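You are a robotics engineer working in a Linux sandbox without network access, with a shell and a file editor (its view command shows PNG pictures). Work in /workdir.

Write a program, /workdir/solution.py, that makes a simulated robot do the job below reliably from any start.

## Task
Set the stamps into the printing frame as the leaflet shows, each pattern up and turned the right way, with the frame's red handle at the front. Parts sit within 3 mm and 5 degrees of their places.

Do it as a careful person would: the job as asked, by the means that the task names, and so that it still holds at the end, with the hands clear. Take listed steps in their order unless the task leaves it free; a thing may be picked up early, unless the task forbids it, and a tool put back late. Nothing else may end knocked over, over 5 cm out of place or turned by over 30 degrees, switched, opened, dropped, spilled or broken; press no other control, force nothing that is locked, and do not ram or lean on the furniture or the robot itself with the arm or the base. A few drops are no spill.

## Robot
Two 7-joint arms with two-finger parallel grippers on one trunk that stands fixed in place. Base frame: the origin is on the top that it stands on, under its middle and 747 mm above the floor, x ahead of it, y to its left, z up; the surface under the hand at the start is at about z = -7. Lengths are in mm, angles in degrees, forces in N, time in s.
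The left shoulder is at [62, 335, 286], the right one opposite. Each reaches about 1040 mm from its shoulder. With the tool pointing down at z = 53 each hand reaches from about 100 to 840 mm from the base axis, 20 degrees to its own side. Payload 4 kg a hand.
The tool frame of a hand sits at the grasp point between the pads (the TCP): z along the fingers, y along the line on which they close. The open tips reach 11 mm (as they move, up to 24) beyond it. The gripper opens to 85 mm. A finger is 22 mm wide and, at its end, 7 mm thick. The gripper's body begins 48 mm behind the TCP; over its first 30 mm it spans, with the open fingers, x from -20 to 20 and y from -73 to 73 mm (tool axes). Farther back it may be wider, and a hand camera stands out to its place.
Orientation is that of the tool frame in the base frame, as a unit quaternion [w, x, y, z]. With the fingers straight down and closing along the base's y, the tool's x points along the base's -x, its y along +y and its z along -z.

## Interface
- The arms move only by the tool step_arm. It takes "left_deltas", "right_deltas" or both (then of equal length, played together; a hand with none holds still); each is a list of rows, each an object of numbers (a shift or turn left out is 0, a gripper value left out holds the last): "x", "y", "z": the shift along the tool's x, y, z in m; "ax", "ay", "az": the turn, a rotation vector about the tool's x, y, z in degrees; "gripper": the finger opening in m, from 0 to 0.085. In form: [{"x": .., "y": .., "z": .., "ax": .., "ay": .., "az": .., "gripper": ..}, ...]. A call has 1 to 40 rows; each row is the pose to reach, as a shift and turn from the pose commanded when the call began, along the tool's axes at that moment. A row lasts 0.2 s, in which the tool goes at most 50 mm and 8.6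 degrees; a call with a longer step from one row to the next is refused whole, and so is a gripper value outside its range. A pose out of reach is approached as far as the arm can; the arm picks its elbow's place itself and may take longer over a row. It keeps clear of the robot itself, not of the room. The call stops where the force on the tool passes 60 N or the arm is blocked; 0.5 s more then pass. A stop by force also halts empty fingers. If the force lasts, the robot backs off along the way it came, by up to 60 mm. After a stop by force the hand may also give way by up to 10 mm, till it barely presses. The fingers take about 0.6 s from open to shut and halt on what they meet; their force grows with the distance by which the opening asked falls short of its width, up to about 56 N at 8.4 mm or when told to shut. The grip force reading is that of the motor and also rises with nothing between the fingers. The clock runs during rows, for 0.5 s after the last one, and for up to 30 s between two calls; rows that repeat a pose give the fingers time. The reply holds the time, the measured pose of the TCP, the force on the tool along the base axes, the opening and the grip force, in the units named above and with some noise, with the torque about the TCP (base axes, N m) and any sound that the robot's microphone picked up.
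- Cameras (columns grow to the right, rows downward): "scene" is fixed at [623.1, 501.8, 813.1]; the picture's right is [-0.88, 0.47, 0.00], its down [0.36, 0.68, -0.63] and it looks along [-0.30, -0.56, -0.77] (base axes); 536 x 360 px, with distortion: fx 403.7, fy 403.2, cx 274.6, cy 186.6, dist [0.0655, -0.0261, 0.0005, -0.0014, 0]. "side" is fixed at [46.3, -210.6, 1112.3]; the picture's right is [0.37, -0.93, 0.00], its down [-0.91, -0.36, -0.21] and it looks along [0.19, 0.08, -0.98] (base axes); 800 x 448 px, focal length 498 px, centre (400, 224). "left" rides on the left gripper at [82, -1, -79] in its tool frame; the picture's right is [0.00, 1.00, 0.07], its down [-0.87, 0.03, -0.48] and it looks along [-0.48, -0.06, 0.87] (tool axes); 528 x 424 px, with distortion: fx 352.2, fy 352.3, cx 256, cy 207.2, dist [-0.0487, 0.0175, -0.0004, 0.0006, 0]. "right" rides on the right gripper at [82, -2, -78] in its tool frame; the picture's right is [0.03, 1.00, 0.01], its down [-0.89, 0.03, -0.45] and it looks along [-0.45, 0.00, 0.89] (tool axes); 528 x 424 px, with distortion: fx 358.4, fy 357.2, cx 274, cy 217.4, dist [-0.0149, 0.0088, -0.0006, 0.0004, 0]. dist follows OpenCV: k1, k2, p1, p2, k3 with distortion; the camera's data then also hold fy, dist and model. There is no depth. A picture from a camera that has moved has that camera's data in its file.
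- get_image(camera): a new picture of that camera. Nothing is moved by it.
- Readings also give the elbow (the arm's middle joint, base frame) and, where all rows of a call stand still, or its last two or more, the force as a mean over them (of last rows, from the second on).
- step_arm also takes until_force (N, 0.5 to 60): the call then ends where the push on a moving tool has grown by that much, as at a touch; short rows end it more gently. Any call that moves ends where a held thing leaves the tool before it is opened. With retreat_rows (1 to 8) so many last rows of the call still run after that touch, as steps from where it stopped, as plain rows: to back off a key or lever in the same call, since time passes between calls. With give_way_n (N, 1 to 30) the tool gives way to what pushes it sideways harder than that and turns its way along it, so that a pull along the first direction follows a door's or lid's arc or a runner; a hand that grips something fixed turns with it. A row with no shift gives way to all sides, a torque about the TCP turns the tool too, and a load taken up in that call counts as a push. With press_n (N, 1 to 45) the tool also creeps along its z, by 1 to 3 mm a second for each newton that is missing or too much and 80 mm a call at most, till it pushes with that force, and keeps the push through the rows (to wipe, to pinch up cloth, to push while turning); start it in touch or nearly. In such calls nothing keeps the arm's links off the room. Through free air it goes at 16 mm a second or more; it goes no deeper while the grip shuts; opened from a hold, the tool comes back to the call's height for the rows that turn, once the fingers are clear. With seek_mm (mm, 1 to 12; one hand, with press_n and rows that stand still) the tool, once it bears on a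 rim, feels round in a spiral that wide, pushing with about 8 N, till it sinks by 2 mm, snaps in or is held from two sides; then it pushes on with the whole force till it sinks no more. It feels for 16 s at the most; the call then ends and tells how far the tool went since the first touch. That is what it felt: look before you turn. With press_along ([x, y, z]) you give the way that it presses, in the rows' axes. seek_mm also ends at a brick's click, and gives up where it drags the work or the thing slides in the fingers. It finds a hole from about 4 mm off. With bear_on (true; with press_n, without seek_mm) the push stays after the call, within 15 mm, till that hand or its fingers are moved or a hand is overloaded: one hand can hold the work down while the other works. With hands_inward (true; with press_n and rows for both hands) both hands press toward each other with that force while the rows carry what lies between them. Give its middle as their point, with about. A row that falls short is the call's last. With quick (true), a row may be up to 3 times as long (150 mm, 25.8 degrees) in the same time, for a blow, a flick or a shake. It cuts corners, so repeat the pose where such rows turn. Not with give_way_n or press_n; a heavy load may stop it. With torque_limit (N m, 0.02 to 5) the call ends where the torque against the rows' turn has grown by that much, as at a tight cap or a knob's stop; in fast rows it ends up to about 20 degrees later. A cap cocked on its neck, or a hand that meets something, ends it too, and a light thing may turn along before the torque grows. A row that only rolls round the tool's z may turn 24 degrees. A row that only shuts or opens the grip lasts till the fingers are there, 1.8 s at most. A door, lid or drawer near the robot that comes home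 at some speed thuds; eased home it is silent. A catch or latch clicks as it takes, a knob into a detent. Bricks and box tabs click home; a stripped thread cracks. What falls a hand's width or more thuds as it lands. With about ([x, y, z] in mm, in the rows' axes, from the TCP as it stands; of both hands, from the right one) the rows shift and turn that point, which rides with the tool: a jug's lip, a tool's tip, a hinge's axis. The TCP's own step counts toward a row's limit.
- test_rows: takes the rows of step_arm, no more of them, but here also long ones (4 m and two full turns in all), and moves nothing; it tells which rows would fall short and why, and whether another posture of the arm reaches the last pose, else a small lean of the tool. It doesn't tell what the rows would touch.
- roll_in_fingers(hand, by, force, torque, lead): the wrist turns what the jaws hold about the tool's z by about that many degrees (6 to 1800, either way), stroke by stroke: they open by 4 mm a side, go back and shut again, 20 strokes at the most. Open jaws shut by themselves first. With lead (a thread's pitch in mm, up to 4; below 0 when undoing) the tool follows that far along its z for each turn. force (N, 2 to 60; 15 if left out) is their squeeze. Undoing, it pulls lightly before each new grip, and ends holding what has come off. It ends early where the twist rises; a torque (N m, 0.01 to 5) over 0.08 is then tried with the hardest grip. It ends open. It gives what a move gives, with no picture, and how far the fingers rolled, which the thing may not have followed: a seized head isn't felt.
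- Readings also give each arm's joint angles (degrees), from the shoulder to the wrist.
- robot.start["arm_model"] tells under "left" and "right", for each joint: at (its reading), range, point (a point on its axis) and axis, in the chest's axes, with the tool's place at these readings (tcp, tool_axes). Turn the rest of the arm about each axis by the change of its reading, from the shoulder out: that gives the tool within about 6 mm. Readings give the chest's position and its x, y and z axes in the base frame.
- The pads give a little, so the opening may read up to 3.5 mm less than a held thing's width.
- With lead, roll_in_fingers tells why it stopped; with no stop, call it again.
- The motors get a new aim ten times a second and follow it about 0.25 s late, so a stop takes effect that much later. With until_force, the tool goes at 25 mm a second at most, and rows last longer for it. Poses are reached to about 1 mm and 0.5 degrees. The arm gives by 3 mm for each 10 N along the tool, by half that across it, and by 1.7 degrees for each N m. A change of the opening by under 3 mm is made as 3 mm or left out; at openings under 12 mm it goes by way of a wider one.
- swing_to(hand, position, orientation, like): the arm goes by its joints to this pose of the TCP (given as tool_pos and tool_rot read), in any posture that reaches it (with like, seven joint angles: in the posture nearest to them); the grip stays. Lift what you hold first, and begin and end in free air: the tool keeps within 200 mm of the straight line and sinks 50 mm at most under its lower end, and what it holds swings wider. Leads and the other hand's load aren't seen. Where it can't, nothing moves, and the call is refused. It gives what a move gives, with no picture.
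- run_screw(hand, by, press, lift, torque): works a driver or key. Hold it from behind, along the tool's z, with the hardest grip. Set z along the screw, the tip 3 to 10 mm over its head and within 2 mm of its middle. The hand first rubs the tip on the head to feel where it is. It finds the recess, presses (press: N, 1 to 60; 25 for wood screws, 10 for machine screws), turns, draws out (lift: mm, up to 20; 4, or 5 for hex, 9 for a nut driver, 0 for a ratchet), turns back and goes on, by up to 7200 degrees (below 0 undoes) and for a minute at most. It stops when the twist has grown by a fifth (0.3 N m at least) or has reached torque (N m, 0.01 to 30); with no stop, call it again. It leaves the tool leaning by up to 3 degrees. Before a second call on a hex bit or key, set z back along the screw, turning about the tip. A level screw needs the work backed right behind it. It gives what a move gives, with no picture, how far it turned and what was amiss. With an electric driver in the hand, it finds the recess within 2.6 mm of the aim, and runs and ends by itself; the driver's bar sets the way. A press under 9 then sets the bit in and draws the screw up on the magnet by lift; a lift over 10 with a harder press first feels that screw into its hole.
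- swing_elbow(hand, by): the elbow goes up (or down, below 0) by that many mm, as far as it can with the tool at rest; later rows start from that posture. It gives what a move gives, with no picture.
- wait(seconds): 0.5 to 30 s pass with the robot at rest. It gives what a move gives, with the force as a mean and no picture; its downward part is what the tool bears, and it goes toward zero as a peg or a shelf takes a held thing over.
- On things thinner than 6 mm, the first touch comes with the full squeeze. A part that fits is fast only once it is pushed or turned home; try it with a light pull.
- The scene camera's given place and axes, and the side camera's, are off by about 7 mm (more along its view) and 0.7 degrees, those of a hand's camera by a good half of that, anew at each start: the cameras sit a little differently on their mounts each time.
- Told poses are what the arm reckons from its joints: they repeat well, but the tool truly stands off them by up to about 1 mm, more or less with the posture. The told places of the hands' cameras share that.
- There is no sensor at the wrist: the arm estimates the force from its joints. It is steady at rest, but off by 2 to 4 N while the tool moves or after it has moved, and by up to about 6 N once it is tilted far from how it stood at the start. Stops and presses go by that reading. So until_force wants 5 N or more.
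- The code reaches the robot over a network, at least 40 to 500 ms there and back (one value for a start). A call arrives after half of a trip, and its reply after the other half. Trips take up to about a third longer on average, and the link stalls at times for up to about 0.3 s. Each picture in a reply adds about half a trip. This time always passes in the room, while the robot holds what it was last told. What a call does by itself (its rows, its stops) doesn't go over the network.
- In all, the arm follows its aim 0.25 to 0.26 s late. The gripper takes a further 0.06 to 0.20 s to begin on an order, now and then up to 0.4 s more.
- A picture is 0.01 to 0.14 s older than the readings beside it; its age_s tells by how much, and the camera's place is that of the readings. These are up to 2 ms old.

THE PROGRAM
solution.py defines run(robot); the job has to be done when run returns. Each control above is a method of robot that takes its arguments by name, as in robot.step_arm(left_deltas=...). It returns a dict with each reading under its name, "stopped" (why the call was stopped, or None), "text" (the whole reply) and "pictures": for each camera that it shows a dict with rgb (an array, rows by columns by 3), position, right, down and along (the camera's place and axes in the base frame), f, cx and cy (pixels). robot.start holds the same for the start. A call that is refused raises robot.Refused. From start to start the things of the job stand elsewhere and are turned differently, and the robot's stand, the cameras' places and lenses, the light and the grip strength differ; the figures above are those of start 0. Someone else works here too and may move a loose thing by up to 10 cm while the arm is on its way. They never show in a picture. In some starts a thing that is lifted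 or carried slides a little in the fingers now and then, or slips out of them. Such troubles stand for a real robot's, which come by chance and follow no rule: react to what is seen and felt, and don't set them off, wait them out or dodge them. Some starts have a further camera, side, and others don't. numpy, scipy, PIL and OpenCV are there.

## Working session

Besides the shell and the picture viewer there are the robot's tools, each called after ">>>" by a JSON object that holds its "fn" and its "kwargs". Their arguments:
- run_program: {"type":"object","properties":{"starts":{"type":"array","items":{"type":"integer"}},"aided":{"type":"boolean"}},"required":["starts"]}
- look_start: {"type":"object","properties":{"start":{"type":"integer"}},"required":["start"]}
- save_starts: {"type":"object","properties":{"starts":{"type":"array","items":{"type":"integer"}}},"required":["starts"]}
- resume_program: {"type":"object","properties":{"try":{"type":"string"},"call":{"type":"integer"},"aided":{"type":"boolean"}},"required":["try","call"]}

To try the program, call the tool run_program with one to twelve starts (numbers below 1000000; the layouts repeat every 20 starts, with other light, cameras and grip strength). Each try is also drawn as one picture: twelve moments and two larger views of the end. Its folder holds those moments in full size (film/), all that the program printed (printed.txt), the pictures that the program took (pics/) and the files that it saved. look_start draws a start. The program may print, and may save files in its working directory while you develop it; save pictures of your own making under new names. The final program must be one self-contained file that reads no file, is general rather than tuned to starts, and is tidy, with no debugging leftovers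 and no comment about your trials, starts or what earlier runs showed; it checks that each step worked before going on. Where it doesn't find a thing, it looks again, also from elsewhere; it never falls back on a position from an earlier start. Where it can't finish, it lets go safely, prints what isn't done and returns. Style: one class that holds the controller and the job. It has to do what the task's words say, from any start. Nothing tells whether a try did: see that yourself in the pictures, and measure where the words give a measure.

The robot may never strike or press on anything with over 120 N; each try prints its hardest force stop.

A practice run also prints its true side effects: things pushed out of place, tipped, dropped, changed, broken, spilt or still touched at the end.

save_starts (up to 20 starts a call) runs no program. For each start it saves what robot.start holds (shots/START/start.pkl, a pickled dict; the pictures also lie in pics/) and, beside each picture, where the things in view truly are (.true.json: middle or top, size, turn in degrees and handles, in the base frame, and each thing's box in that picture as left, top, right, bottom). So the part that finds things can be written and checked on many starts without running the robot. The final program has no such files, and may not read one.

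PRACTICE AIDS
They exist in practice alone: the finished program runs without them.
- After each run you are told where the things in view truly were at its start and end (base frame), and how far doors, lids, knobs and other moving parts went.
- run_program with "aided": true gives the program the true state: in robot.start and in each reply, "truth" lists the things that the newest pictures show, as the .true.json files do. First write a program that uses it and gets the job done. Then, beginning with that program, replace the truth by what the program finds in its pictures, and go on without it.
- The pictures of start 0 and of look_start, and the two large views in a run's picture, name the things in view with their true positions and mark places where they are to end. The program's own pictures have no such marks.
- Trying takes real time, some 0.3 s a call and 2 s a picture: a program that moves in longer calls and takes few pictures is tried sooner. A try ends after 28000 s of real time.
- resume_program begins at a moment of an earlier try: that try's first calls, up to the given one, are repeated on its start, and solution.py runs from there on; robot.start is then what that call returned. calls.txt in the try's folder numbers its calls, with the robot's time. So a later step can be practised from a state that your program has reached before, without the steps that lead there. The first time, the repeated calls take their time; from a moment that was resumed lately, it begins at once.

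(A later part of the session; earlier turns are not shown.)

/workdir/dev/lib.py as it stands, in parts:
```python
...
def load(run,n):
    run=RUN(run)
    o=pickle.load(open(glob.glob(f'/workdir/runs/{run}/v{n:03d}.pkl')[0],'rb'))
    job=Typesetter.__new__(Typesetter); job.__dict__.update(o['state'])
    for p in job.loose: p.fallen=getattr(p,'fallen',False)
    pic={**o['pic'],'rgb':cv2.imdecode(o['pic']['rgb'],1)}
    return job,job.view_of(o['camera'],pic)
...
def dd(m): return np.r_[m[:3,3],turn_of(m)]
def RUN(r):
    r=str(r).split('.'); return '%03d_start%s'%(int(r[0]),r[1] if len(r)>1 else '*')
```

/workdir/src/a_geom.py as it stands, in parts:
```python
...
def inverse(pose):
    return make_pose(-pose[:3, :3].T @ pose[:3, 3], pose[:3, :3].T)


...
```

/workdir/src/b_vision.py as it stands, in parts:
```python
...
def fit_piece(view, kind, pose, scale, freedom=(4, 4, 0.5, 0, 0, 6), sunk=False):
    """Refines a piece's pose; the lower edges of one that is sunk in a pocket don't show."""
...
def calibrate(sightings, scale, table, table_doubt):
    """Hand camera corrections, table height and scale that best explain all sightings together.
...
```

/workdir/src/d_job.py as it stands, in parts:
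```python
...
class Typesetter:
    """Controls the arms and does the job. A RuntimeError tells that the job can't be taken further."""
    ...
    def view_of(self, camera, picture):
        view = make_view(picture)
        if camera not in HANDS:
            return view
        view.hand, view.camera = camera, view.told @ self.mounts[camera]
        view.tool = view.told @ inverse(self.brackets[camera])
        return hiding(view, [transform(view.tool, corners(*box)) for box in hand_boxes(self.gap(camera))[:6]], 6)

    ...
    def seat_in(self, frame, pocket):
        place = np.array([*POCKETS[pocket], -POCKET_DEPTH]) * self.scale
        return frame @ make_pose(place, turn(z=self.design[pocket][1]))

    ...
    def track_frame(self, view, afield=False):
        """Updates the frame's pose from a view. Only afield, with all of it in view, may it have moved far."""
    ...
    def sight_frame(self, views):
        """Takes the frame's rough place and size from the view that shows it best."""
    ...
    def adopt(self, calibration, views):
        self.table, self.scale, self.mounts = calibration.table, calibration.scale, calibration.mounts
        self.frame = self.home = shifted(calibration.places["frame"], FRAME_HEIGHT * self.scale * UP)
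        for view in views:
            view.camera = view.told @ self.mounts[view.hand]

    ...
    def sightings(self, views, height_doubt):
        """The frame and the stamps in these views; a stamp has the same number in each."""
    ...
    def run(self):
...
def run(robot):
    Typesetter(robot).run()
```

>>> {"fn": "run_program", "kwargs": {"starts": [1000,2001,3002,4004,5013,6015,7016,8017,9018,10019,11007,12008]}}

```text
start 1000: the program ran to its end; ended at 637 s after 373 calls; force stops 0; side effects: none; picture: runs/025_start1000/film.png
truly, at the start (base frame, mm): printing frame middle [367.0, -41.0, 4.0], turned -93.0 degrees; chevron stamp middle [325.0, 121.0, 5.0], turned -180.0 degrees; chevron stamp middle [385.0, 214.0, 5.0], turned 147.0 degrees; diamond stamp middle [293.0, 205.0, 5.0], turned 80.0 degrees; chevron stamp middle [132.0, -21.0, 5.0], turned 159.0 degrees; chevron stamp middle [283.0, -341.0, 5.0], turned -88.0 degrees; cross stamp middle [352.0, -350.0, 5.0], turned -166.0 degrees; bar stamp middle [133.0, 156.0, 5.0], turned 175.0 degrees; dot stamp middle [345.0, -245.0, 5.0], turned -136.0 degrees; bar stamp middle [305.0, -412.0, 5.0], turned 8.0 degrees; cross stamp middle [426.0, -330.0, 5.0], turned 3.0 degrees; bar stamp middle [404.0, 126.0, 5.0], turned -50.0 degrees; chevron stamp middle [281.0, -236.0, 5.0], turned -38.0 degrees; diamond stamp middle [364.0, 277.0, 5.0], turned 88.0 degrees; chevron stamp middle [451.0, -223.0, 5.0], turned -10.0 degrees; bar stamp middle [220.0, 155.0, 5.0], turned 176.0 degrees
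truly, at the end (base frame, mm): printing frame middle [360.0, -41.0, 4.0], turned -93.0 degrees; chevron stamp middle [417.0, -82.0, 20.0], turned 87.0 degrees; chevron stamp middle [415.0, -120.0, 20.0], turned 87.0 degrees; diamond stamp middle [419.0, -44.0, 20.0], turned 87.0 degrees; chevron stamp middle [311.0, -77.0, 20.0], turned -3.0 degrees; chevron stamp middle [316.0, 0.0, 20.0], turned -3.0 degrees; cross stamp middle [370.0, 35.0, 20.0], turned -93.0 degrees; bar stamp middle [318.0, 38.0, 20.0], turned 177.0 degrees; dot stamp middle [367.0, -42.0, 20.0], turned 177.0 degrees; bar stamp middle [310.0, -115.0, 20.0], turned -3.0 degrees; cross stamp middle [363.0, -117.0, 20.0], turned -3.0 degrees; bar stamp middle [368.0, -3.0, 20.0], turned -93.0 degrees; chevron stamp middle [421.0, -6.0, 20.0], turned -93.0 degrees; diamond stamp middle [314.0, -38.0, 20.0], turned 87.0 degrees; chevron stamp middle [423.0, 32.0, 20.0], turned -93.0 degrees; bar stamp middle [365.0, -79.0, 20.0], turned -93.0 degrees
All stamps and both strips are set in the frame.

start 2001: the program ran to its end; ended at 609 s after 353 calls; force stops 0; side effects: none; picture: runs/025_start2001/film.png
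truly, at the start (base frame, mm): printing frame middle [320.0, -42.0, 12.0], turned -96.0 degrees; chevron stamp middle [162.0, -277.0, 13.0], turned -176.0 degrees; chevron stamp middle [374.0, 127.0, 13.0], turned -125.0 degrees; diamond stamp middle [328.0, 301.0, 13.0], turned 65.0 degrees; chevron stamp middle [293.0, 226.0, 13.0], turned -178.0 degrees; chevron stamp middle [328.0, -323.0, 13.0], turned -113.0 degrees; cross stamp middle [295.0, 133.0, 13.0], turned -88.0 degrees; bar stamp middle [227.0, 304.0, 13.0], turned -176.0 degrees; dot stamp middle [326.0, -220.0, 13.0], turned -142.0 degrees; bar stamp middle [352.0, 230.0, 13.0], turned -16.0 degrees; cross stamp middle [292.0, -376.0, 13.0], turned -29.0 degrees; bar stamp middle [178.0, 186.0, 13.0], turned -100.0 degrees; chevron stamp middle [224.0, -302.0, 13.0], turned -117.0 degrees; diamond stamp middle [101.0, 112.0, 13.0], turned 69.0 degrees; chevron stamp middle [240.0, -202.0, 13.0], turned 3.0 degrees; bar stamp middle [76.0, -97.0, 13.0], turned 173.0 degrees
truly, at the end (base frame, mm): printing frame middle [320.0, -42.0, 12.0], turned -96.0 degrees; chevron stamp middle [263.0, -78.0, 30.0], turned -6.0 degrees; chevron stamp middle [394.0, 37.0, 30.0], turned -96.0 degrees; diamond stamp middle [385.0, -48.0, 30.0], turned -6.0 degrees; chevron stamp middle [380.0, -91.0, 30.0], turned 84.0 degrees; chevron stamp middle [375.0, -133.0, 30.0], turned 84.0 degrees; cross stamp middle [336.0, 43.0, 30.0], turned -96.0 degrees; bar stamp middle [277.0, 50.0, 30.0], turned 174.0 degrees; dot stamp middle [327.0, -42.0, 30.0], turned 174.0 degrees; bar stamp middle [322.0, -84.0, 30.0], turned -96.0 degrees; cross stamp middle [317.0, -128.0, 30.0], turned 174.0 degrees; bar stamp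 middle [331.0, 1.0, 30.0], turned -96.0 degrees; chevron stamp middle [273.0, 7.0, 30.0], turned -6.0 degrees; diamond stamp middle [268.0, -36.0, 30.0], turned -6.0 degrees; chevron stamp middle [390.0, -6.0, 30.0], turned -96.0 degrees; bar stamp middle [258.0, -121.0, 30.0], turned 174.0 degrees
All stamps and both strips are set in the frame.

start 3002: the program ran to its end; ended at 466 s after 340 calls; force stops 0; side effects: none; picture: runs/025_start3002/film.png
truly, at the start (base frame, mm): printing frame middle [505.0, -25.0, 3.0], turned -2.0 degrees; chevron stamp middle [771.0, -6.0, 4.0], turned -103.0 degrees; chevron stamp middle [179.0, -67.0, 4.0], turned -98.0 degrees; diamond stamp middle [345.0, -40.0, 4.0], turned -174.0 degrees; chevron stamp middle [288.0, 24.0, 4.0], turned -127.0 degrees; chevron stamp middle [746.0, -215.0, 4.0], turned -6.0 degrees; cross stamp middle [263.0, -115.0, 4.0], turned 6.0 degrees; bar stamp middle [664.0, -56.0, 4.0], turned -98.0 degrees; dot stamp middle [709.0, -4.0, 4.0], turned -81.0 degrees; bar stamp middle [228.0, 85.0, 4.0], turned 61.0 degrees; cross stamp middle [682.0, -220.0, 4.0], turned 93.0 degrees; bar stamp middle [697.0, -114.0, 4.0], turned -92.0 degrees; chevron stamp middle [298.0, -169.0, 4.0], turned -41.0 degrees; diamond stamp middle [248.0, -45.0, 4.0], turned -4.0 degrees; chevron stamp middle [803.0, -175.0, 4.0], turned -3.0 degrees; bar stamp middle [152.0, 16.0, 4.0], turned -105.0 degrees
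truly, at the end (base frame, mm): printing frame middle [506.0, -24.0, 3.0], turned -1.0 degrees; chevron stamp middle [463.0, -75.0, 21.0], turned 89.0 degrees; chevron stamp middle [465.0, 41.0, 21.0], turned -1.0 degrees; diamond stamp middle [507.0, 40.0, 21.0], turned 179.0 degrees; chevron stamp middle [550.0, 39.0, 21.0], turned 179.0 degrees; chevron stamp middle [423.0, 41.0, 21.0], turned -1.0 degrees; cross stamp middle [590.0, -19.0, 21.0], turned -91.0 degrees; bar stamp middle [421.0, -74.0, 21.0], turned -91.0 degrees; dot stamp middle [506.0, -18.0, 21.0], turned -91.0 degrees; bar stamp middle [464.0, -17.0, 21.0], turned -1.0 degrees; cross stamp middle [423.0, -16.0, 21.0], turned 89.0 degrees; bar stamp middle [549.0, -19.0, 21.0], turned -1.0 degrees; chevron stamp middle [592.0, 38.0, 21.0], turned 179.0 degrees; diamond stamp middle [505.0, -76.0, 21.0], turned -91.0 degrees; chevron stamp middle [547.0, -76.0, 21.0], turned 89.0 degrees; bar stamp middle [590.0, -77.0, 21.0], turned 89.0 degrees
All stamps and both strips are set in the frame.

start 4004: the program ran to its end; ended at 575 s after 376 calls; force stops 0; side effects: none; picture: runs/025_start4004/film.png
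truly, at the start (base frame, mm): printing frame middle [279.0, -39.0, 6.0], turned -100.0 degrees; chevron stamp middle [175.0, -291.0, 7.0], turned -176.0 degrees; chevron stamp middle [96.0, 131.0, 7.0], turned 123.0 degrees; diamond stamp middle [302.0, -274.0, 7.0], turned 65.0 degrees; chevron stamp middle [260.0, -337.0, 7.0], turned -81.0 degrees; chevron stamp middle [322.0, -220.0, 7.0], turned -98.0 degrees; cross stamp middle [185.0, 246.0, 7.0], turned -87.0 degrees; bar stamp middle [67.0, -235.0, 7.0], turned -133.0 degrees; dot stamp middle [152.0, -185.0, 7.0], turned 66.0 degrees; bar stamp middle [372.0, 310.0, 7.0], turned -26.0 degrees; cross stamp middle [235.0, 130.0, 7.0], turned -20.0 degrees; bar stamp middle [308.0, 119.0, 7.0], turned -64.0 degrees; chevron stamp middle [375.0, 129.0, 7.0], turned 94.0 degrees; diamond stamp middle [223.0, 312.0, 7.0], turned 94.0 degrees; chevron stamp middle [223.0, -189.0, 7.0], turned -15.0 degrees; bar stamp middle [365.0, 235.0, 7.0], turned 164.0 degrees
truly, at the end (base frame, mm): printing frame middle [278.0, -39.0, 6.0], turned -100.0 degrees; chevron stamp middle [223.0, -70.0, 24.0], turned -10.0 degrees; chevron stamp middle [236.0, 9.0, 24.0], turned -10.0 degrees; diamond stamp middle [340.0, -50.0, 24.0], turned -10.0 degrees; chevron stamp middle [327.0, -130.0, 24.0], turned 80.0 degrees; chevron stamp middle [354.0, 30.0, 24.0], turned -100.0 degrees; cross stamp middle [271.0, -121.0, 24.0], turned -10.0 degrees; bar stamp middle [216.0, -112.0, 24.0], turned 170.0 degrees; dot stamp middle [285.0, -41.0, 24.0], turned 80.0 degrees; bar stamp middle [243.0, 50.0, 24.0], turned -10.0 degrees; cross stamp middle [299.0, 40.0, 24.0], turned -10.0 degrees; bar stamp middle [278.0, -81.0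, 24.0], turned -100.0 degrees; chevron stamp middle [333.0, -89.0, 24.0], turned 80.0 degrees; diamond stamp middle [229.0, -30.0, 24.0], turned 170.0 degrees; chevron stamp middle [346.0, -9.0, 24.0], turned -100.0 degrees; bar stamp middle [292.0, 1.0, 24.0], turned 80.0 degrees
All stamps and both strips are set in the frame.

start 5013: the program ran to its end; ended at 585 s after 380 calls; force stops 0; side effects: none; picture: runs/025_start5013/film.png
truly, at the start (base frame, mm): printing frame middle [267.0, -71.0, 5.0], turned -79.0 degrees; chevron stamp middle [209.0, 173.0, 6.0], turned -163.0 degrees; chevron stamp middle [88.0, -35.0, 6.0], turned -143.0 degrees; diamond stamp middle [68.0, 114.0, 6.0], turned 89.0 degrees; chevron stamp middle [428.0, -230.0, 6.0], turned 55.0 degrees; chevron stamp middle [143.0, 107.0, 6.0], turned -78.0 degrees; cross stamp middle [228.0, 91.0, 6.0], turned -80.0 degrees; bar stamp middle [146.0, -312.0, 6.0], turned -157.0 degrees; dot stamp middle [300.0, 139.0, 6.0], turned -1.0 degrees; bar stamp middle [303.0, -326.0, 6.0], turned 14.0 degrees; cross stamp middle [434.0, -325.0, 6.0], turned 28.0 degrees; bar stamp middle [282.0, 236.0, 6.0], turned 34.0 degrees; chevron stamp middle [107.0, -206.0, 6.0], turned -61.0 degrees; diamond stamp middle [262.0, -268.0, 6.0], turned 132.0 degrees; chevron stamp middle [187.0, 247.0, 6.0], turned -154.0 degrees; bar stamp middle [323.0, -387.0, 6.0], turned -156.0 degrees
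truly, at the end (base frame, mm): printing frame middle [267.0, -72.0, 5.0], turned -80.0 degrees; chevron stamp middle [322.0, -20.0, 23.0], turned -80.0 degrees; chevron stamp middle [224.0, -121.0, 23.0], turned 10.0 degrees; diamond stamp middle [217.0, -80.0, 23.0], turned 100.0 degrees; chevron stamp middle [336.0, -101.0, 23.0], turned 100.0 degrees; chevron stamp middle [344.0, -142.0, 23.0], turned 100.0 degrees; cross stamp middle [288.0, -152.0, 22.0], turned -170.0 degrees; bar stamp middle [232.0, -162.0, 23.0], turned -170.0 degrees; dot stamp middle [273.0, -70.0, 23.0], turned -80.0 degrees; bar stamp middle [202.0, 2.0, 23.0], turned 10.0 degrees; cross stamp middle [259.0, 11.0, 22.0], turned 100.0 degrees; bar stamp middle [281.0, -111.0, 23.0], turned 100.0 degrees; chevron stamp middle [314.0, 22.0, 23.0], turned -80.0 degrees; diamond stamp middle [329.0, -61.0, 23.0], turned 100.0 degrees; chevron stamp middle [210.0, -39.0, 23.0], turned 10.0 degrees; bar stamp middle [266.0, -30.0, 23.0], turned -80.0 degrees
All stamps and both strips are set in the frame.

start 6015: the program ran to its end; ended at 627 s after 378 calls; force stops 0; side effects: none; picture: runs/025_start6015/film.png
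truly, at the start (base frame, mm): printing frame middle [332.0, -9.0, 5.0], turned -86.0 degrees; chevron stamp middle [240.0, -262.0, 6.0], turned -171.0 degrees; chevron stamp middle [112.0, 252.0, 6.0], turned 150.0 degrees; diamond stamp middle [296.0, -169.0, 6.0], turned 71.0 degrees; chevron stamp middle [248.0, 184.0, 6.0], turned -173.0 degrees; chevron stamp middle [125.0, -136.0, 6.0], turned -155.0 degrees; cross stamp middle [280.0, 137.0, 6.0], turned -179.0 degrees; bar stamp middle [301.0, -233.0, 6.0], turned -171.0 degrees; dot stamp middle [169.0, 163.0, 6.0], turned 15.0 degrees; bar stamp middle [355.0, -206.0, 6.0], turned -10.0 degrees; cross stamp middle [260.0, -352.0, 6.0], turned -6.0 degrees; bar stamp middle [333.0, 179.0, 6.0], turned -58.0 degrees; chevron stamp middle [351.0, -295.0, 6.0], turned -98.0 degrees; diamond stamp middle [279.0, 320.0, 6.0], turned 108.0 degrees; chevron stamp middle [353.0, 271.0, 6.0], turned -26.0 degrees; bar stamp middle [212.0, 293.0, 6.0], turned 135.0 degrees
truly, at the end (base frame, mm): printing frame middle [325.0, -8.0, 5.0], turned -87.0 degrees; chevron stamp middle [277.0, 28.0, 21.0], turned 3.0 degrees; chevron stamp middle [281.0, -49.0, 21.0], turned 3.0 degrees; diamond stamp middle [384.0, -6.0, 21.0], turned 93.0 degrees; chevron stamp middle [380.0, 71.0, 21.0], turned -87.0 degrees; chevron stamp middle [382.0, 32.0, 21.0], turned -87.0 degrees; cross stamp middle [328.0, 68.0, 21.0], turned -177.0 degrees; bar stamp middle [283.0, -87.0, 21.0], turned -177.0 degrees; dot stamp middle [331.0, -8.0, 21.0], turned 93.0 degrees; bar stamp middle [330.0, 30.0, 21.0], turned -87.0 degrees; cross stamp middle [336.0, -85.0, 21.0], turned 3.0 degrees; bar stamp middle [333.0, -46.0, 21.0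], turned -87.0 degrees; chevron stamp middle [388.0, -81.0, 21.0], turned 93.0 degrees; diamond stamp middle [279.0, -11.0, 21.0], turned 93.0 degrees; chevron stamp middle [386.0, -43.0, 21.0], turned 93.0 degrees; bar stamp middle [275.0, 65.0, 21.0], turned -177.0 degrees
All stamps and both strips are set in the frame.

start 7016: the program ran to its end; ended at 788 s after 419 calls; force stops 0; side effects: none; picture: runs/025_start7016/film.png
truly, at the start (base frame, mm): printing frame middle [296.0, -28.0, 10.0], turned -79.0 degrees; chevron stamp middle [258.0, 132.0, 11.0], turned -166.0 degrees; chevron stamp middle [169.0, 109.0, 11.0], turned 24.0 degrees; diamond stamp middle [326.0, 238.0, 11.0], turned 50.0 degrees; chevron stamp middle [247.0, 208.0, 11.0], turned -164.0 degrees; chevron stamp middle [371.0, 162.0, 11.0], turned -61.0 degrees; cross stamp middle [446.0, -269.0, 11.0], turned -48.0 degrees; bar stamp middle [119.0, -261.0, 11.0], turned -175.0 degrees; dot stamp middle [364.0, -254.0, 11.0], turned 16.0 degrees; bar stamp middle [247.0, -222.0, 11.0], turned -8.0 degrees; cross stamp middle [261.0, -289.0, 11.0], turned 13.0 degrees; bar stamp middle [154.0, 359.0, 11.0], turned -47.0 degrees; chevron stamp middle [232.0, 312.0, 11.0], turned -83.0 degrees; diamond stamp middle [160.0, 297.0, 11.0], turned 112.0 degrees; chevron stamp middle [321.0, -190.0, 11.0], turned -81.0 degrees; bar stamp middle [397.0, -186.0, 11.0], turned -162.0 degrees
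truly, at the end (base frame, mm): printing frame middle [297.0, -27.0, 10.0], turned -79.0 degrees; chevron stamp middle [366.0, -55.0, 27.0], turned 101.0 degrees; chevron stamp middle [375.0, -94.0, 27.0], turned 101.0 degrees; diamond stamp middle [359.0, -15.0, 27.0], turned -79.0 degrees; chevron stamp middle [240.0, 4.0, 27.0], turned 11.0 degrees; chevron stamp middle [350.0, 26.0, 27.0], turned -79.0 degrees; cross stamp middle [286.0, 56.0, 27.0], turned -169.0 degrees; bar stamp middle [231.0, 44.0, 27.0], turned 11.0 degrees; dot stamp middle [303.0, -26.0, 27.0], turned -79.0 degrees; bar stamp middle [311.0, -65.0, 27.0], turned 101.0 degrees; cross stamp middle [320.0, -106.0, 27.0], turned -79.0 degrees; bar stamp middle [264.0, -117.0, 27.0], turned 11.0 degrees; chevron stamp middle [256.0, -77.0, 27.0], turned 11.0 degrees; diamond stamp middle [248.0, -37.0, 27.0], turned 101.0 degrees; chevron stamp middle [342.0, 66.0, 27.0], turned -79.0 degrees; bar stamp middle [295.0, 14.0, 27.0], turned -79.0 degrees
All stamps and both strips are set in the frame.

start 8017: the program ran to its end; ended at 521 s after 365 calls; force stops 0; side effects: none; picture: runs/025_start8017/film.png
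truly, at the start (base frame, mm): printing frame middle [371.0, -35.0, 9.0], turned -91.0 degrees; chevron stamp middle [271.0, 160.0, 10.0], turned -140.0 degrees; chevron stamp middle [422.0, -193.0, 10.0], turned -166.0 degrees; diamond stamp middle [225.0, 123.0, 10.0], turned 101.0 degrees; chevron stamp middle [419.0, -258.0, 10.0], turned 157.0 degrees; chevron stamp middle [355.0, 154.0, 10.0], turned -60.0 degrees; cross stamp middle [178.0, 197.0, 10.0], turned -101.0 degrees; bar stamp middle [338.0, 255.0, 10.0], turned -173.0 degrees; dot stamp middle [173.0, -295.0, 10.0], turned 11.0 degrees; bar stamp middle [262.0, 247.0, 10.0], turned 38.0 degrees; cross stamp middle [194.0, -139.0, 10.0], turned 49.0 degrees; bar stamp middle [270.0, 351.0, 10.0], turned -78.0 degrees; chevron stamp middle [141.0, 50.0, 10.0], turned 7.0 degrees; diamond stamp middle [364.0, -305.0, 10.0], turned -106.0 degrees; chevron stamp middle [448.0, -356.0, 10.0], turned 3.0 degrees; bar stamp middle [334.0, -217.0, 10.0], turned -159.0 degrees
truly, at the end (base frame, mm): printing frame middle [370.0, -35.0, 9.0], turned -92.0 degrees; chevron stamp middle [434.0, 44.0, 26.0], turned -92.0 degrees; chevron stamp middle [433.0, 3.0, 26.0], turned -92.0 degrees; diamond stamp middle [432.0, -37.0, 26.0], turned 88.0 degrees; chevron stamp middle [320.0, -72.0, 26.0], turned -2.0 degrees; chevron stamp middle [430.0, -77.0, 26.0], turned 88.0 degrees; cross stamp middle [374.0, -115.0, 26.0], turned -92.0 degrees; bar stamp middle [375.0, -75.0, 26.0], turned -92.0 degrees; dot stamp middle [377.0, -34.0, 26.0], turned -92.0 degrees; bar stamp middle [325.0, 48.0, 26.0], turned -2.0 degrees; cross stamp middle [380.0, 45.0, 26.0], turned 178.0 degrees; bar stamp middle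 [319.0, -112.0, 26.0], turned 178.0 degrees; chevron stamp middle [323.0, 8.0, 26.0], turned -2.0 degrees; diamond stamp middle [322.0, -33.0, 26.0], turned -92.0 degrees; chevron stamp middle [429.0, -117.0, 26.0], turned 88.0 degrees; bar stamp middle [378.0, 6.0, 26.0], turned -92.0 degrees
All stamps and both strips are set in the frame.

start 9018: the program ran to its end; ended at 608 s after 365 calls; force stops 0; side effects: none; picture: runs/025_start9018/film.png
truly, at the start (base frame, mm): printing frame middle [331.0, -58.0, 12.0], turned -88.0 degrees; chevron stamp middle [293.0, 102.0, 13.0], turned -173.0 degrees; chevron stamp middle [156.0, 115.0, 13.0], turned -177.0 degrees; diamond stamp middle [290.0, -336.0, 13.0], turned 83.0 degrees; chevron stamp middle [344.0, 224.0, 13.0], turned -94.0 degrees; chevron stamp middle [288.0, 259.0, 13.0], turned 2.0 degrees; cross stamp middle [265.0, 200.0, 13.0], turned -112.0 degrees; bar stamp middle [76.0, 190.0, 13.0], turned 167.0 degrees; dot stamp middle [172.0, -291.0, 13.0], turned 32.0 degrees; bar stamp middle [494.0, -270.0, 13.0], turned 24.0 degrees; cross stamp middle [142.0, -214.0, 13.0], turned 41.0 degrees; bar stamp middle [178.0, 179.0, 13.0], turned -76.0 degrees; chevron stamp middle [359.0, -251.0, 13.0], turned 62.0 degrees; diamond stamp middle [464.0, -220.0, 13.0], turned 114.0 degrees; chevron stamp middle [283.0, -257.0, 13.0], turned 7.0 degrees; bar stamp middle [362.0, 133.0, 13.0], turned -161.0 degrees
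truly, at the end (base frame, mm): printing frame middle [331.0, -56.0, 12.0], turned -89.0 degrees; chevron stamp middle [397.0, -96.0, 30.0], turned 91.0 degrees; chevron stamp middle [281.0, -99.0, 30.0], turned 1.0 degrees; diamond stamp middle [279.0, -57.0, 30.0], turned -88.0 degrees; chevron stamp middle [398.0, -139.0, 30.0], turned 91.0 degrees; chevron stamp middle [279.0, -14.0, 30.0], turned 1.0 degrees; cross stamp middle [336.0, 29.0, 30.0], turned 91.0 degrees; bar stamp middle [281.0, -142.0, 30.0], turned -179.0 degrees; dot stamp middle [337.0, -56.0, 30.0], turned -89.0 degrees; bar stamp middle [277.0, 28.0, 30.0], turned 1.0 degrees; cross stamp middle [340.0, -140.0, 30.0], turned -89.0 degrees; bar stamp middle [338.0, -98.0, 30.0], turned -89.0 degrees; chevron stamp middle [395.0, -12.0, 30.0], turned -89.0 degrees; diamond stamp middle [396.0, -54.0, 30.0], turned 91.0 degrees; chevron stamp middle [394.0, 31.0, 30.0], turned -89.0 degrees; bar stamp middle [337.0, -14.0, 30.0], turned 91.0 degrees
All stamps and both strips are set in the frame.

start 10019: the program ran to its end; ended at 604 s after 378 calls; force stops 0; side effects: none; picture: runs/025_start10019/film.png
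truly, at the start (base frame, mm): printing frame middle [337.0, -54.0, 4.0], turned -69.0 degrees; chevron stamp middle [248.0, 114.0, 5.0], turned -172.0 degrees; chevron stamp middle [127.0, 142.0, 5.0], turned -149.0 degrees; diamond stamp middle [320.0, 110.0, 5.0], turned 177.0 degrees; chevron stamp middle [330.0, 197.0, 5.0], turned 139.0 degrees; chevron stamp middle [126.0, 261.0, 5.0], turned -83.0 degrees; cross stamp middle [225.0, 340.0, 5.0], turned -107.0 degrees; bar stamp middle [174.0, -305.0, 5.0], turned 165.0 degrees; dot stamp middle [61.0, 143.0, 5.0], turned 2.0 degrees; bar stamp middle [259.0, -257.0, 5.0], turned 23.0 degrees; cross stamp middle [293.0, -373.0, 5.0], turned 35.0 degrees; bar stamp middle [252.0, 169.0, 5.0], turned -88.0 degrees; chevron stamp middle [120.0, -230.0, 5.0], turned -65.0 degrees; diamond stamp middle [390.0, -227.0, 5.0], turned 91.0 degrees; chevron stamp middle [427.0, -287.0, 5.0], turned 18.0 degrees; bar stamp middle [363.0, -297.0, 5.0], turned 178.0 degrees
truly, at the end (base frame, mm): printing frame middle [337.0, -54.0, 4.0], turned -69.0 degrees; chevron stamp middle [277.0, -34.0, 21.0], turned 21.0 degrees; chevron stamp middle [380.0, 5.0, 21.0], turned -69.0 degrees; diamond stamp middle [395.0, -32.0, 21.0], turned 111.0 degrees; chevron stamp middle [409.0, -70.0, 21.0], turned 111.0 degrees; chevron stamp middle [305.0, -109.0, 21.0], turned 21.0 degrees; cross stamp middle [372.0, -127.0, 21.0], turned -69.0 degrees; bar stamp middle [320.0, -147.0, 21.0], turned -159.0 degrees; dot stamp middle [343.0, -52.0, 21.0], turned 21.0 degrees; bar stamp middle [262.0, 4.0, 21.0], turned 21.0 degrees; cross stamp middle [314.0, 24.0, 21.0], turned -69.0 degrees; bar stamp middle [329.0, -14.0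, 21.0], turned -69.0 degrees; chevron stamp middle [423.0, -107.0, 21.0], turned 111.0 degrees; diamond stamp middle [291.0, -71.0, 21.0], turned 111.0 degrees; chevron stamp middle [366.0, 43.0, 21.0], turned -69.0 degrees; bar stamp middle [357.0, -89.0, 21.0], turned 111.0 degrees
Stopped: the next piece can't be found or can't be reached.
All stamps and both strips are set in the frame.

start 11007: the program ran to its end; ended at 566 s after 376 calls; force stops 0; side effects: none; picture: runs/025_start11007/film.png
truly, at the start (base frame, mm): printing frame middle [304.0, -7.0, 5.0], turned -88.0 degrees; chevron stamp middle [257.0, 153.0, 6.0], turned -160.0 degrees; chevron stamp middle [133.0, -222.0, 6.0], turned -175.0 degrees; diamond stamp middle [81.0, -167.0, 6.0], turned 81.0 degrees; chevron stamp middle [254.0, 224.0, 6.0], turned -176.0 degrees; chevron stamp middle [329.0, -348.0, 6.0], turned -80.0 degrees; cross stamp middle [318.0, -287.0, 6.0], turned -62.0 degrees; bar stamp middle [130.0, 28.0, 6.0], turned 167.0 degrees; dot stamp middle [318.0, 244.0, 6.0], turned 2.0 degrees; bar stamp middle [58.0, 161.0, 6.0], turned 37.0 degrees; cross stamp middle [288.0, -199.0, 6.0], turned 11.0 degrees; bar stamp middle [358.0, -217.0, 6.0], turned -74.0 degrees; chevron stamp middle [331.0, 160.0, 6.0], turned -95.0 degrees; diamond stamp middle [82.0, 236.0, 6.0], turned -71.0 degrees; chevron stamp middle [519.0, -257.0, 6.0], turned 14.0 degrees; bar stamp middle [139.0, 292.0, 6.0], turned -173.0 degrees
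truly, at the end (base frame, mm): printing frame middle [303.0, -6.0, 5.0], turned -89.0 degrees; chevron stamp middle [366.0, 37.0, 23.0], turned -89.0 degrees; chevron stamp middle [253.0, -48.0, 23.0], turned 1.0 degrees; diamond stamp middle [366.0, -6.0, 23.0], turned -179.0 degrees; chevron stamp middle [367.0, -47.0, 23.0], turned 91.0 degrees; chevron stamp middle [368.0, -89.0, 23.0], turned 91.0 degrees; cross stamp middle [310.0, -90.0, 23.0], turned -89.0 degrees; bar stamp middle [309.0, 35.0, 23.0], turned -89.0 degrees; dot stamp middle [309.0, -7.0, 23.0], turned -179.0 degrees; bar stamp middle [251.0, 76.0, 23.0], turned 1.0 degrees; cross stamp middle [308.0, 78.0, 23.0], turned 1.0 degrees; bar stamp middle [310.0, -47.0, 23.0], turned -89.0 degrees; chevron stamp middle [365.0, 78.0, 23.0], turned -89.0 degrees; diamond stamp middle [252.0, -7.0, 23.0], turned 91.0 degrees; chevron stamp middle [251.0, 34.0, 23.0], turned 1.0 degrees; bar stamp middle [253.0, -91.0, 23.0], turned 1.0 degrees
All stamps and both strips are set in the frame.

start 12008: the program ran to its end; ended at 580 s after 396 calls; force stops 0; side effects: none; picture: runs/025_start12008/film.png
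truly, at the start (base frame, mm): printing frame middle [316.0, -141.0, 12.0], turned -89.0 degrees; chevron stamp middle [133.0, -203.0, 12.0], turned 155.0 degrees; chevron stamp middle [178.0, 11.0, 12.0], turned 156.0 degrees; diamond stamp middle [155.0, -371.0, 12.0], turned 162.0 degrees; chevron stamp middle [212.0, 115.0, 12.0], turned 174.0 degrees; chevron stamp middle [261.0, 159.0, 12.0], turned -93.0 degrees; cross stamp middle [117.0, 155.0, 12.0], turned -125.0 degrees; bar stamp middle [351.0, -327.0, 12.0], turned -170.0 degrees; dot stamp middle [360.0, 58.0, 12.0], turned -6.0 degrees; bar stamp middle [297.0, -373.0, 12.0], turned -12.0 degrees; cross stamp middle [237.0, 34.0, 12.0], turned 9.0 degrees; bar stamp middle [356.0, 154.0, 12.0], turned 144.0 degrees; chevron stamp middle [137.0, 92.0, 12.0], turned -95.0 degrees; diamond stamp middle [223.0, -309.0, 12.0], turned -88.0 degrees; chevron stamp middle [376.0, -387.0, 12.0], turned 0.0 degrees; bar stamp middle [222.0, -381.0, 12.0], turned 172.0 degrees
truly, at the end (base frame, mm): printing frame middle [316.0, -140.0, 12.0], turned -89.0 degrees; chevron stamp middle [375.0, -61.0, 28.0], turned -89.0 degrees; chevron stamp middle [376.0, -178.0, 28.0], turned 91.0 degrees; diamond stamp middle [267.0, -141.0, 28.0], turned -179.0 degrees; chevron stamp middle [377.0, -218.0, 28.0], turned 91.0 degrees; chevron stamp middle [376.0, -100.0, 28.0], turned -89.0 degrees; cross stamp middle [321.0, -61.0, 28.0], turned -89.0 degrees; bar stamp middle [267.0, -63.0, 28.0], turned -179.0 degrees; dot stamp middle [321.0, -141.0, 28.0], turned 1.0 degrees; bar stamp middle [321.0, -101.0, 28.0], turned -89.0 degrees; cross stamp middle [324.0, -219.0, 28.0], turned 1.0 degrees; bar stamp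 middle [322.0, -179.0, 28.0], turned 91.0 degrees; chevron stamp middle [267.0, -101.0, 28.0], turned 1.0 degrees; diamond stamp middle [376.0, -140.0, 28.0], turned -179.0 degrees; chevron stamp middle [269.0, -180.0, 28.0], turned 1.0 degrees; bar stamp middle [268.0, -220.0, 28.0], turned -179.0 degrees
All stamps and both strips are set in the frame.
```

```bash
cd /workdir && tail -42 runs/025_start10019/calls.txt | cut -c1-150; ls runs/025_start10019/pics | tail -16
```

```text
337 531.8 s step_arm
338 531.9 s get_image
339 532.3 s test_rows
340 535.5 s step_arm
341 538.7 s step_arm
342 538.9 s get_image
343 540.2 s step_arm
344 541.7 s step_arm
345 543.1 s step_arm
346 545.1 s step_arm
347 545.3 s test_rows
348 548.5 s step_arm
349 551.9 s step_arm
350 552.0 s get_image
351 552.3 s test_rows
352 557.0 s step_arm
353 558.2 s step_arm
354 560.5 s step_arm
355 561.7 s step_arm
356 561.8 s get_image
357 562.1 s test_rows
358 563.7 s step_arm
359 563.8 s get_image
360 565.8 s test_rows
361 567.3 s step_arm
362 567.4 s get_image
363 571.4 s test_rows
364 573.1 s step_arm
365 573.2 s get_image
366 574.9 s test_rows
367 576.4 s step_arm
368 577.2 s step_arm
369 579.0 s step_arm
370 580.4 s step_arm
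371 582.0 s step_arm
372 583.2 s step_arm
373 583.8 s test_rows
374 585.2 s step_arm
375 585.4 s get_image
376 597.5 s test_rows
377 600.5 s step_arm
378 603.9 s step_arm
382_left.json
382_left.png
386_left.json
386_left.png
394_left.json
394_left.png
401_left.json
401_left.png
404_left.json
404_left.png
407_left.json
407_left.png
410_left.json
410_left.png
420_left.json
420_left.png
```

View /workdir/runs/025_start10019/film.png

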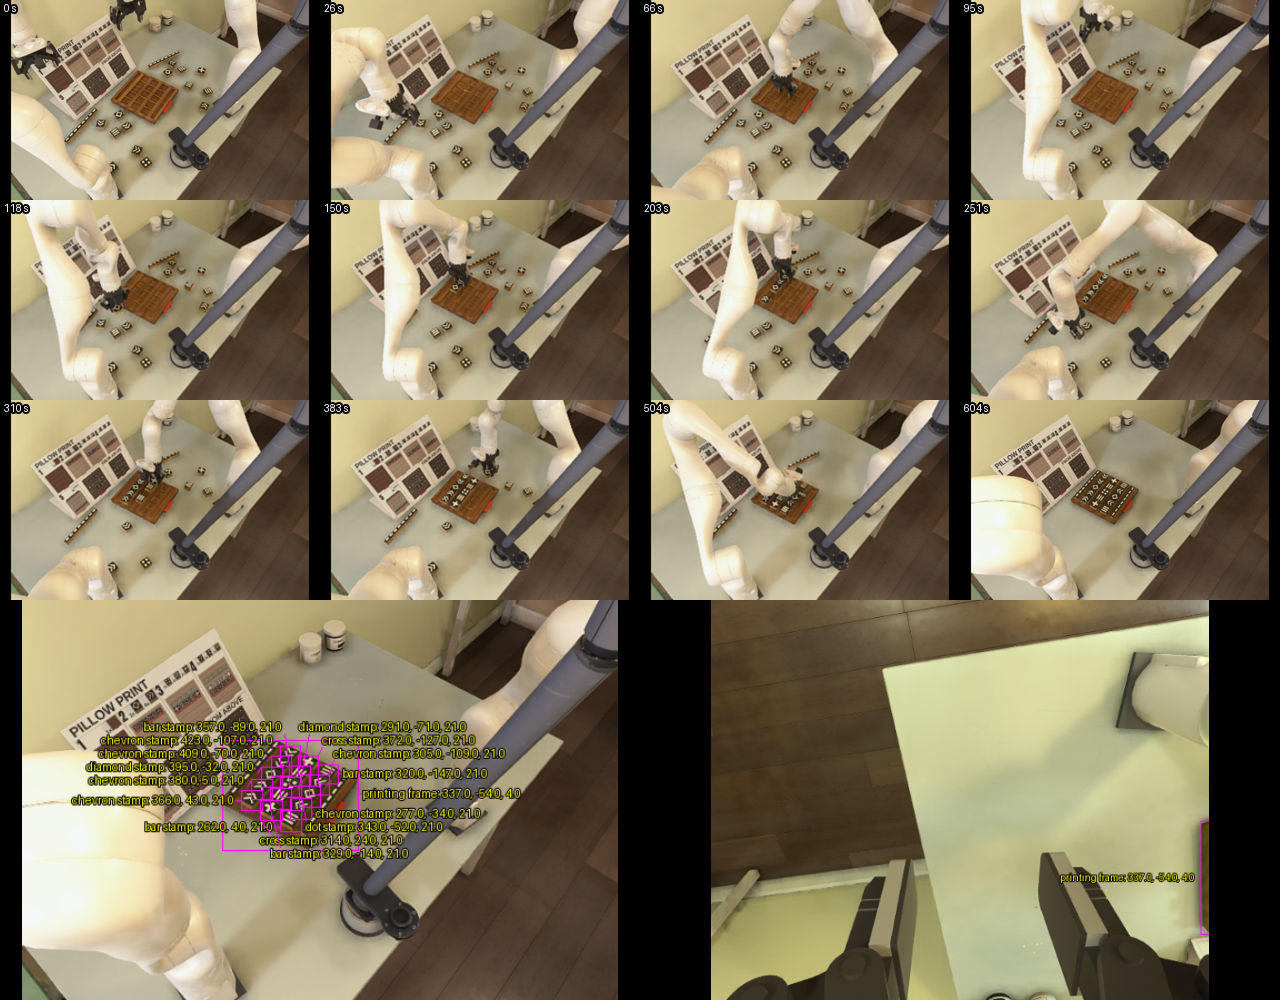

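```bash
cd /workdir && python - <<'EOF'
import cv2, numpy as np
ims=[]
for n in (394,401,404,407,410,420):
    im=cv2.imread(f'runs/025_start10019/pics/{n}_left.png'); im=cv2.resize(im,None,fx=1.15,fy=1.15,interpolation=cv2.INTER_CUBIC); cv2.putText(im,str(n),(5,20),0,.7,(0,0,255),2); ims.append(im)
cv2.imwrite('tmp/pv.png',np.vstack([np.hstack(ims[:3]),np.hstack(ims[3:])]))
EOF
```

```text
(no output)
```

View /workdir/tmp/pv.png

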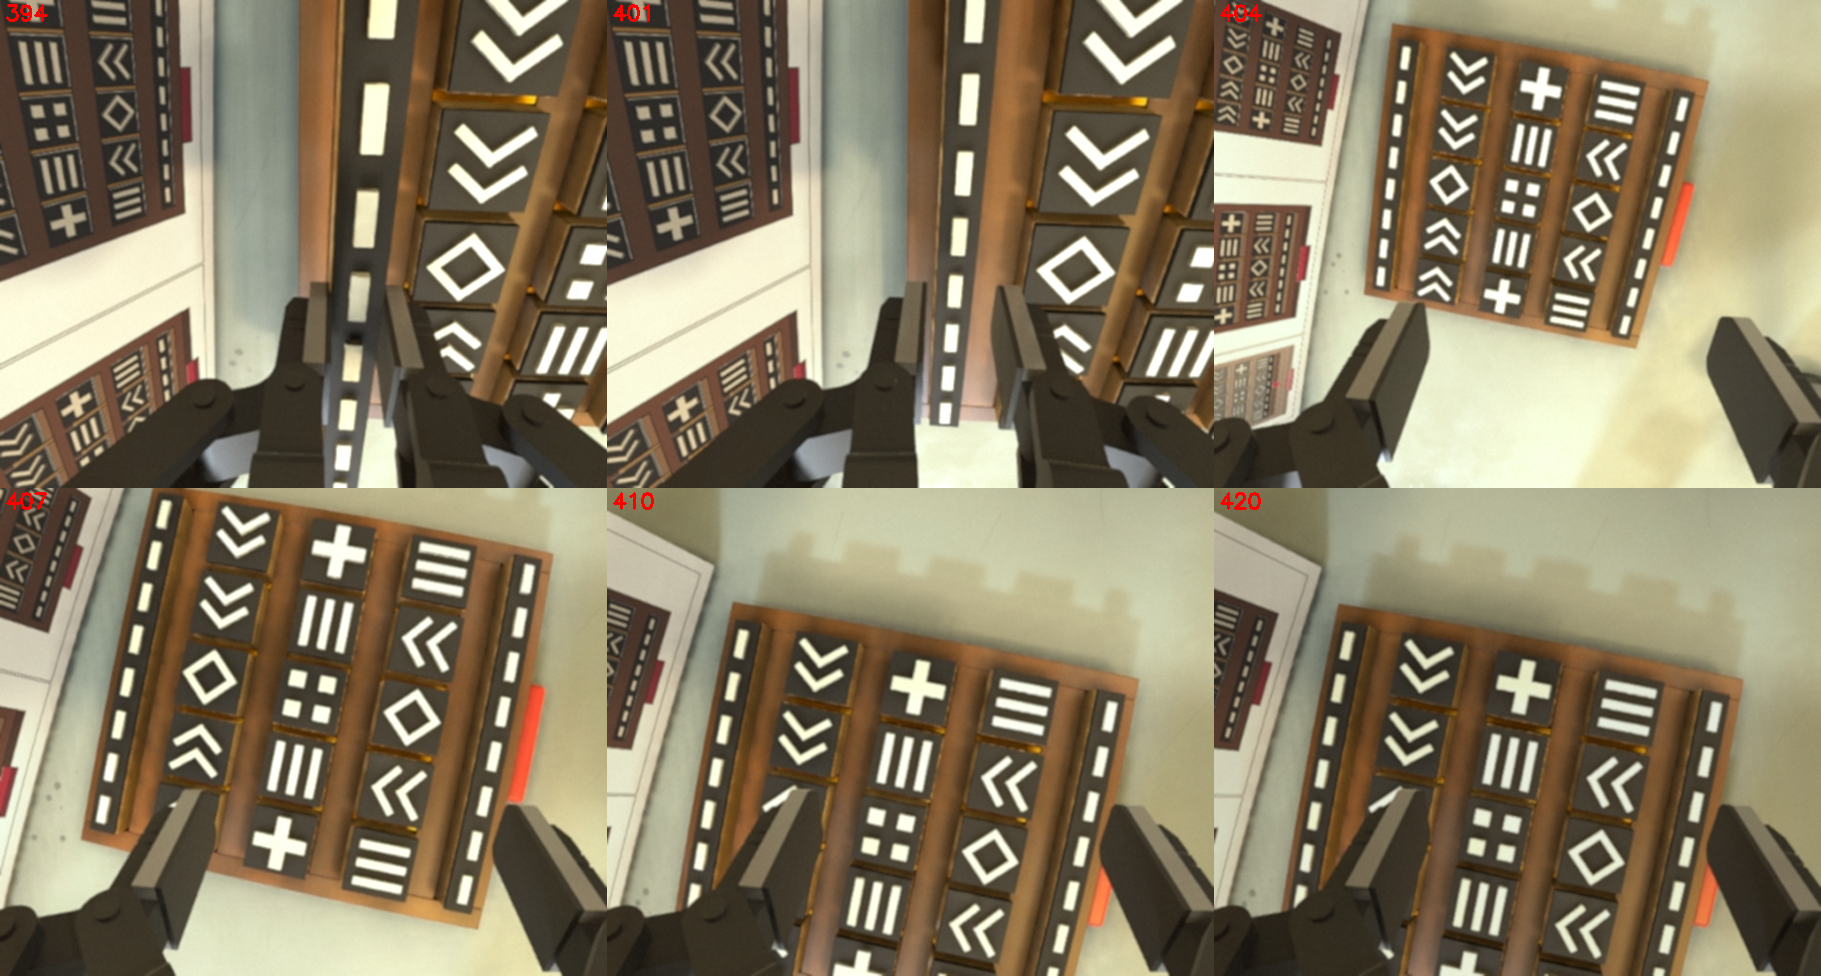

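>>> {"fn": "save_starts", "kwargs": {"starts": [1000,2001,3002,4004,5013,6015,7016,8017,9018,10019,11007,12008]}}

```text
shots/1000: start.pkl, pics/000_scene.true.json, pics/000_right.true.json, pics/000_left.true.json, pics/000_side.true.json
shots/2001: start.pkl, pics/000_scene.true.json, pics/000_right.true.json, pics/000_left.true.json, pics/000_side.true.json
shots/3002: start.pkl, pics/000_scene.true.json, pics/000_right.true.json, pics/000_left.true.json, pics/000_side.true.json
shots/4004: start.pkl, pics/000_scene.true.json, pics/000_right.true.json, pics/000_left.true.json, pics/000_side.true.json
shots/5013: start.pkl, pics/000_scene.true.json, pics/000_right.true.json, pics/000_left.true.json, pics/000_side.true.json
shots/6015: start.pkl, pics/000_scene.true.json, pics/000_right.true.json, pics/000_left.true.json, pics/000_side.true.json
shots/7016: start.pkl, pics/000_scene.true.json, pics/000_right.true.json, pics/000_left.true.json, pics/000_side.true.json
shots/8017: start.pkl, pics/000_scene.true.json, pics/000_right.true.json, pics/000_left.true.json, pics/000_side.true.json
shots/9018: start.pkl, pics/000_scene.true.json, pics/000_right.true.json, pics/000_left.true.json, pics/000_side.true.json
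shots/10019: start.pkl, pics/000_scene.true.json, pics/000_right.true.json, pics/000_left.true.json, pics/000_side.true.json
shots/11007: start.pkl, pics/000_scene.true.json, pics/000_right.true.json, pics/000_left.true.json, pics/000_side.true.json
shots/12008: start.pkl, pics/000_scene.true.json, pics/000_right.true.json, pics/000_left.true.json, pics/000_side.true.json
```

```bash
cd /workdir/dev && cat > rebuild.py <<'EOF'
from lib import *
import os
DESIGN=[('chevron',0),('chevron',0),('diamond',0),('chevron',180),('chevron',180),('cross',0),('bar',0),('dot',0),('bar',0),('cross',0),('bar',90),('chevron',90),('diamond',0),('chevron',90),('bar',90),('strip',0),('strip',0)]
def pics(run):
    return sorted(f[:-5] for f in glob.glob(f'/workdir/runs/{RUN(run)}/pics/*.json') if '/000_' not in f and 'true' not in f)
def pview(job,f,gap=85):
    j=json.load(open(f+'.json')); j['rgb']=cv2.imread(f+'.png')[:,:,::-1]; h=f.split('_')[-1]
    job.readings={**job.readings,h+'_finger_gap':gap}
    return job.view_of(h,j)
def rebuild(run):
    s=run.split('.')[1]
    job=Typesetter(Record(start=pickle.load(open(f'/workdir/shots/{s}/start.pkl','rb'))))
    cache=f'/workdir/tmp/rb_{run}.pkl'
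    if os.path.exists(cache): job.__dict__.update(pickle.load(open(cache,'rb'))); return job
    views=[pview(job,f) for f in pics(run)[:4 if int(s)%20==2 else 8]]
    job.sight_frame(views[-2:])
    for d in (8,2): job.adopt(calibrate(job.sightings(views,d),job.scale,job.table,12),views)
    job.design=DESIGN
    pickle.dump({k:v for k,v in vars(job).items() if k not in('robot','readings')},open(cache,'wb'))
    return job
if __name__=='__main__':
    job=rebuild('25.10019'); job.seated=set(range(17)); print(job.table,job.scale,job.frame[:3,3])
    for f in pics('25.10019')[-4:]:
        v=pview(job,f); print(f[-8:],job.track_frame(v,True),job.frame[:3,3])
        for p in range(17):
            seat=job.seat_in(job.frame,p); ft=fit_piece(v,DESIGN[p][0],seat,job.scale,(3,3,1.5,0,0,3),sunk=True)
            if p in (5,9) or f[-8:-5]=='404': print('  ',p,DESIGN[p][0],'q %.2f l %.2f'%(ft.quality,ft.likeness),dd(inverse(seat)@ft.pose))
EOF
OMP_NUM_THREADS=1 python rebuild.py
```

```text
-6.451437362187248 1.0054191422856502 [341.94 -52.03  17.68]
404_left True [341.62 -53.24  17.89]
   0 chevron q 0.85 l 0.97 [ 0.24  0.27 -0.07  0.   -0.    0.32]
   1 chevron q 0.68 l 0.98 [ 0.33 -0.49  0.09  0.    0.    0.08]
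   2 diamond q 0.79 l 0.98 [-0.26  0.31  0.2   0.    0.    0.24]
   3 chevron q 0.73 l 0.98 [-0.04 -0.27 -0.01 -0.    0.   -0.43]
   4 chevron q 0.91 l 0.98 [-0.08  0.6   0.44 -0.    0.   -0.32]
   5 cross q 0.70 l 0.98 [ 0.35  0.28  0.35  0.    0.   -0.11]
   6 bar q 0.69 l 0.99 [ 0.43  0.26 -0.32  0.    0.   -0.01]
   7 dot q 0.57 l 0.99 [ 0.03  0.33  0.17 -0.    0.   -0.  ]
   8 bar q 0.74 l 0.99 [-0.7  -0.39 -0.74  0.   -0.   -0.09]
   9 cross q 0.61 l 0.98 [-0.71  0.42 -0.19  0.   -0.    0.01]
   10 bar q 0.90 l 0.98 [ 0.36  0.32  0.03  0.   -0.   -0.1 ]
   11 chevron q 0.72 l 0.98 [ 0.32 -0.12 -0.13  0.   -0.   -0.2 ]
   12 diamond q 0.77 l 0.98 [-0.09  0.39  0.05 -0.   -0.    0.2 ]
   13 chevron q 0.74 l 0.99 [ 0.14  0.17 -0.08 -0.   -0.   -0.33]
   14 bar q 0.93 l 0.99 [ 0.48  0.15  0.36 -0.   -0.    0.01]
   15 strip q 0.98 l 0.96 [ 0.1   0.76 -0.59  0.    0.   -0.01]
   16 strip q 0.93 l 0.97 [ 0.31 -0.48 -0.4   0.   -0.    0.02]
407_left True [340.89 -52.3   17.68]
   5 cross q 0.76 l 0.98 [ 0.89  0.3   1.17  0.    0.   -0.05]
   9 cross q 0.80 l 0.98 [-0.76  0.56  0.12  0.   -0.   -0.01]
410_left True [340.91 -52.35  17.71]
   5 cross q 0.88 l 0.99 [0.61 0.43 0.11 0.   0.   0.11]
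   9 cross q 0.62 l 0.99 [-0.6   0.46 -0.72  0.   -0.    0.15]
420_left True [341.75 -52.32  17.68]
   5 cross q 0.85 l 0.99 [0.72 0.36 0.24 0.   0.   0.15]
   9 cross q 0.70 l 0.99 [ 0.24  0.64 -0.86  0.   -0.    0.1 ]
```

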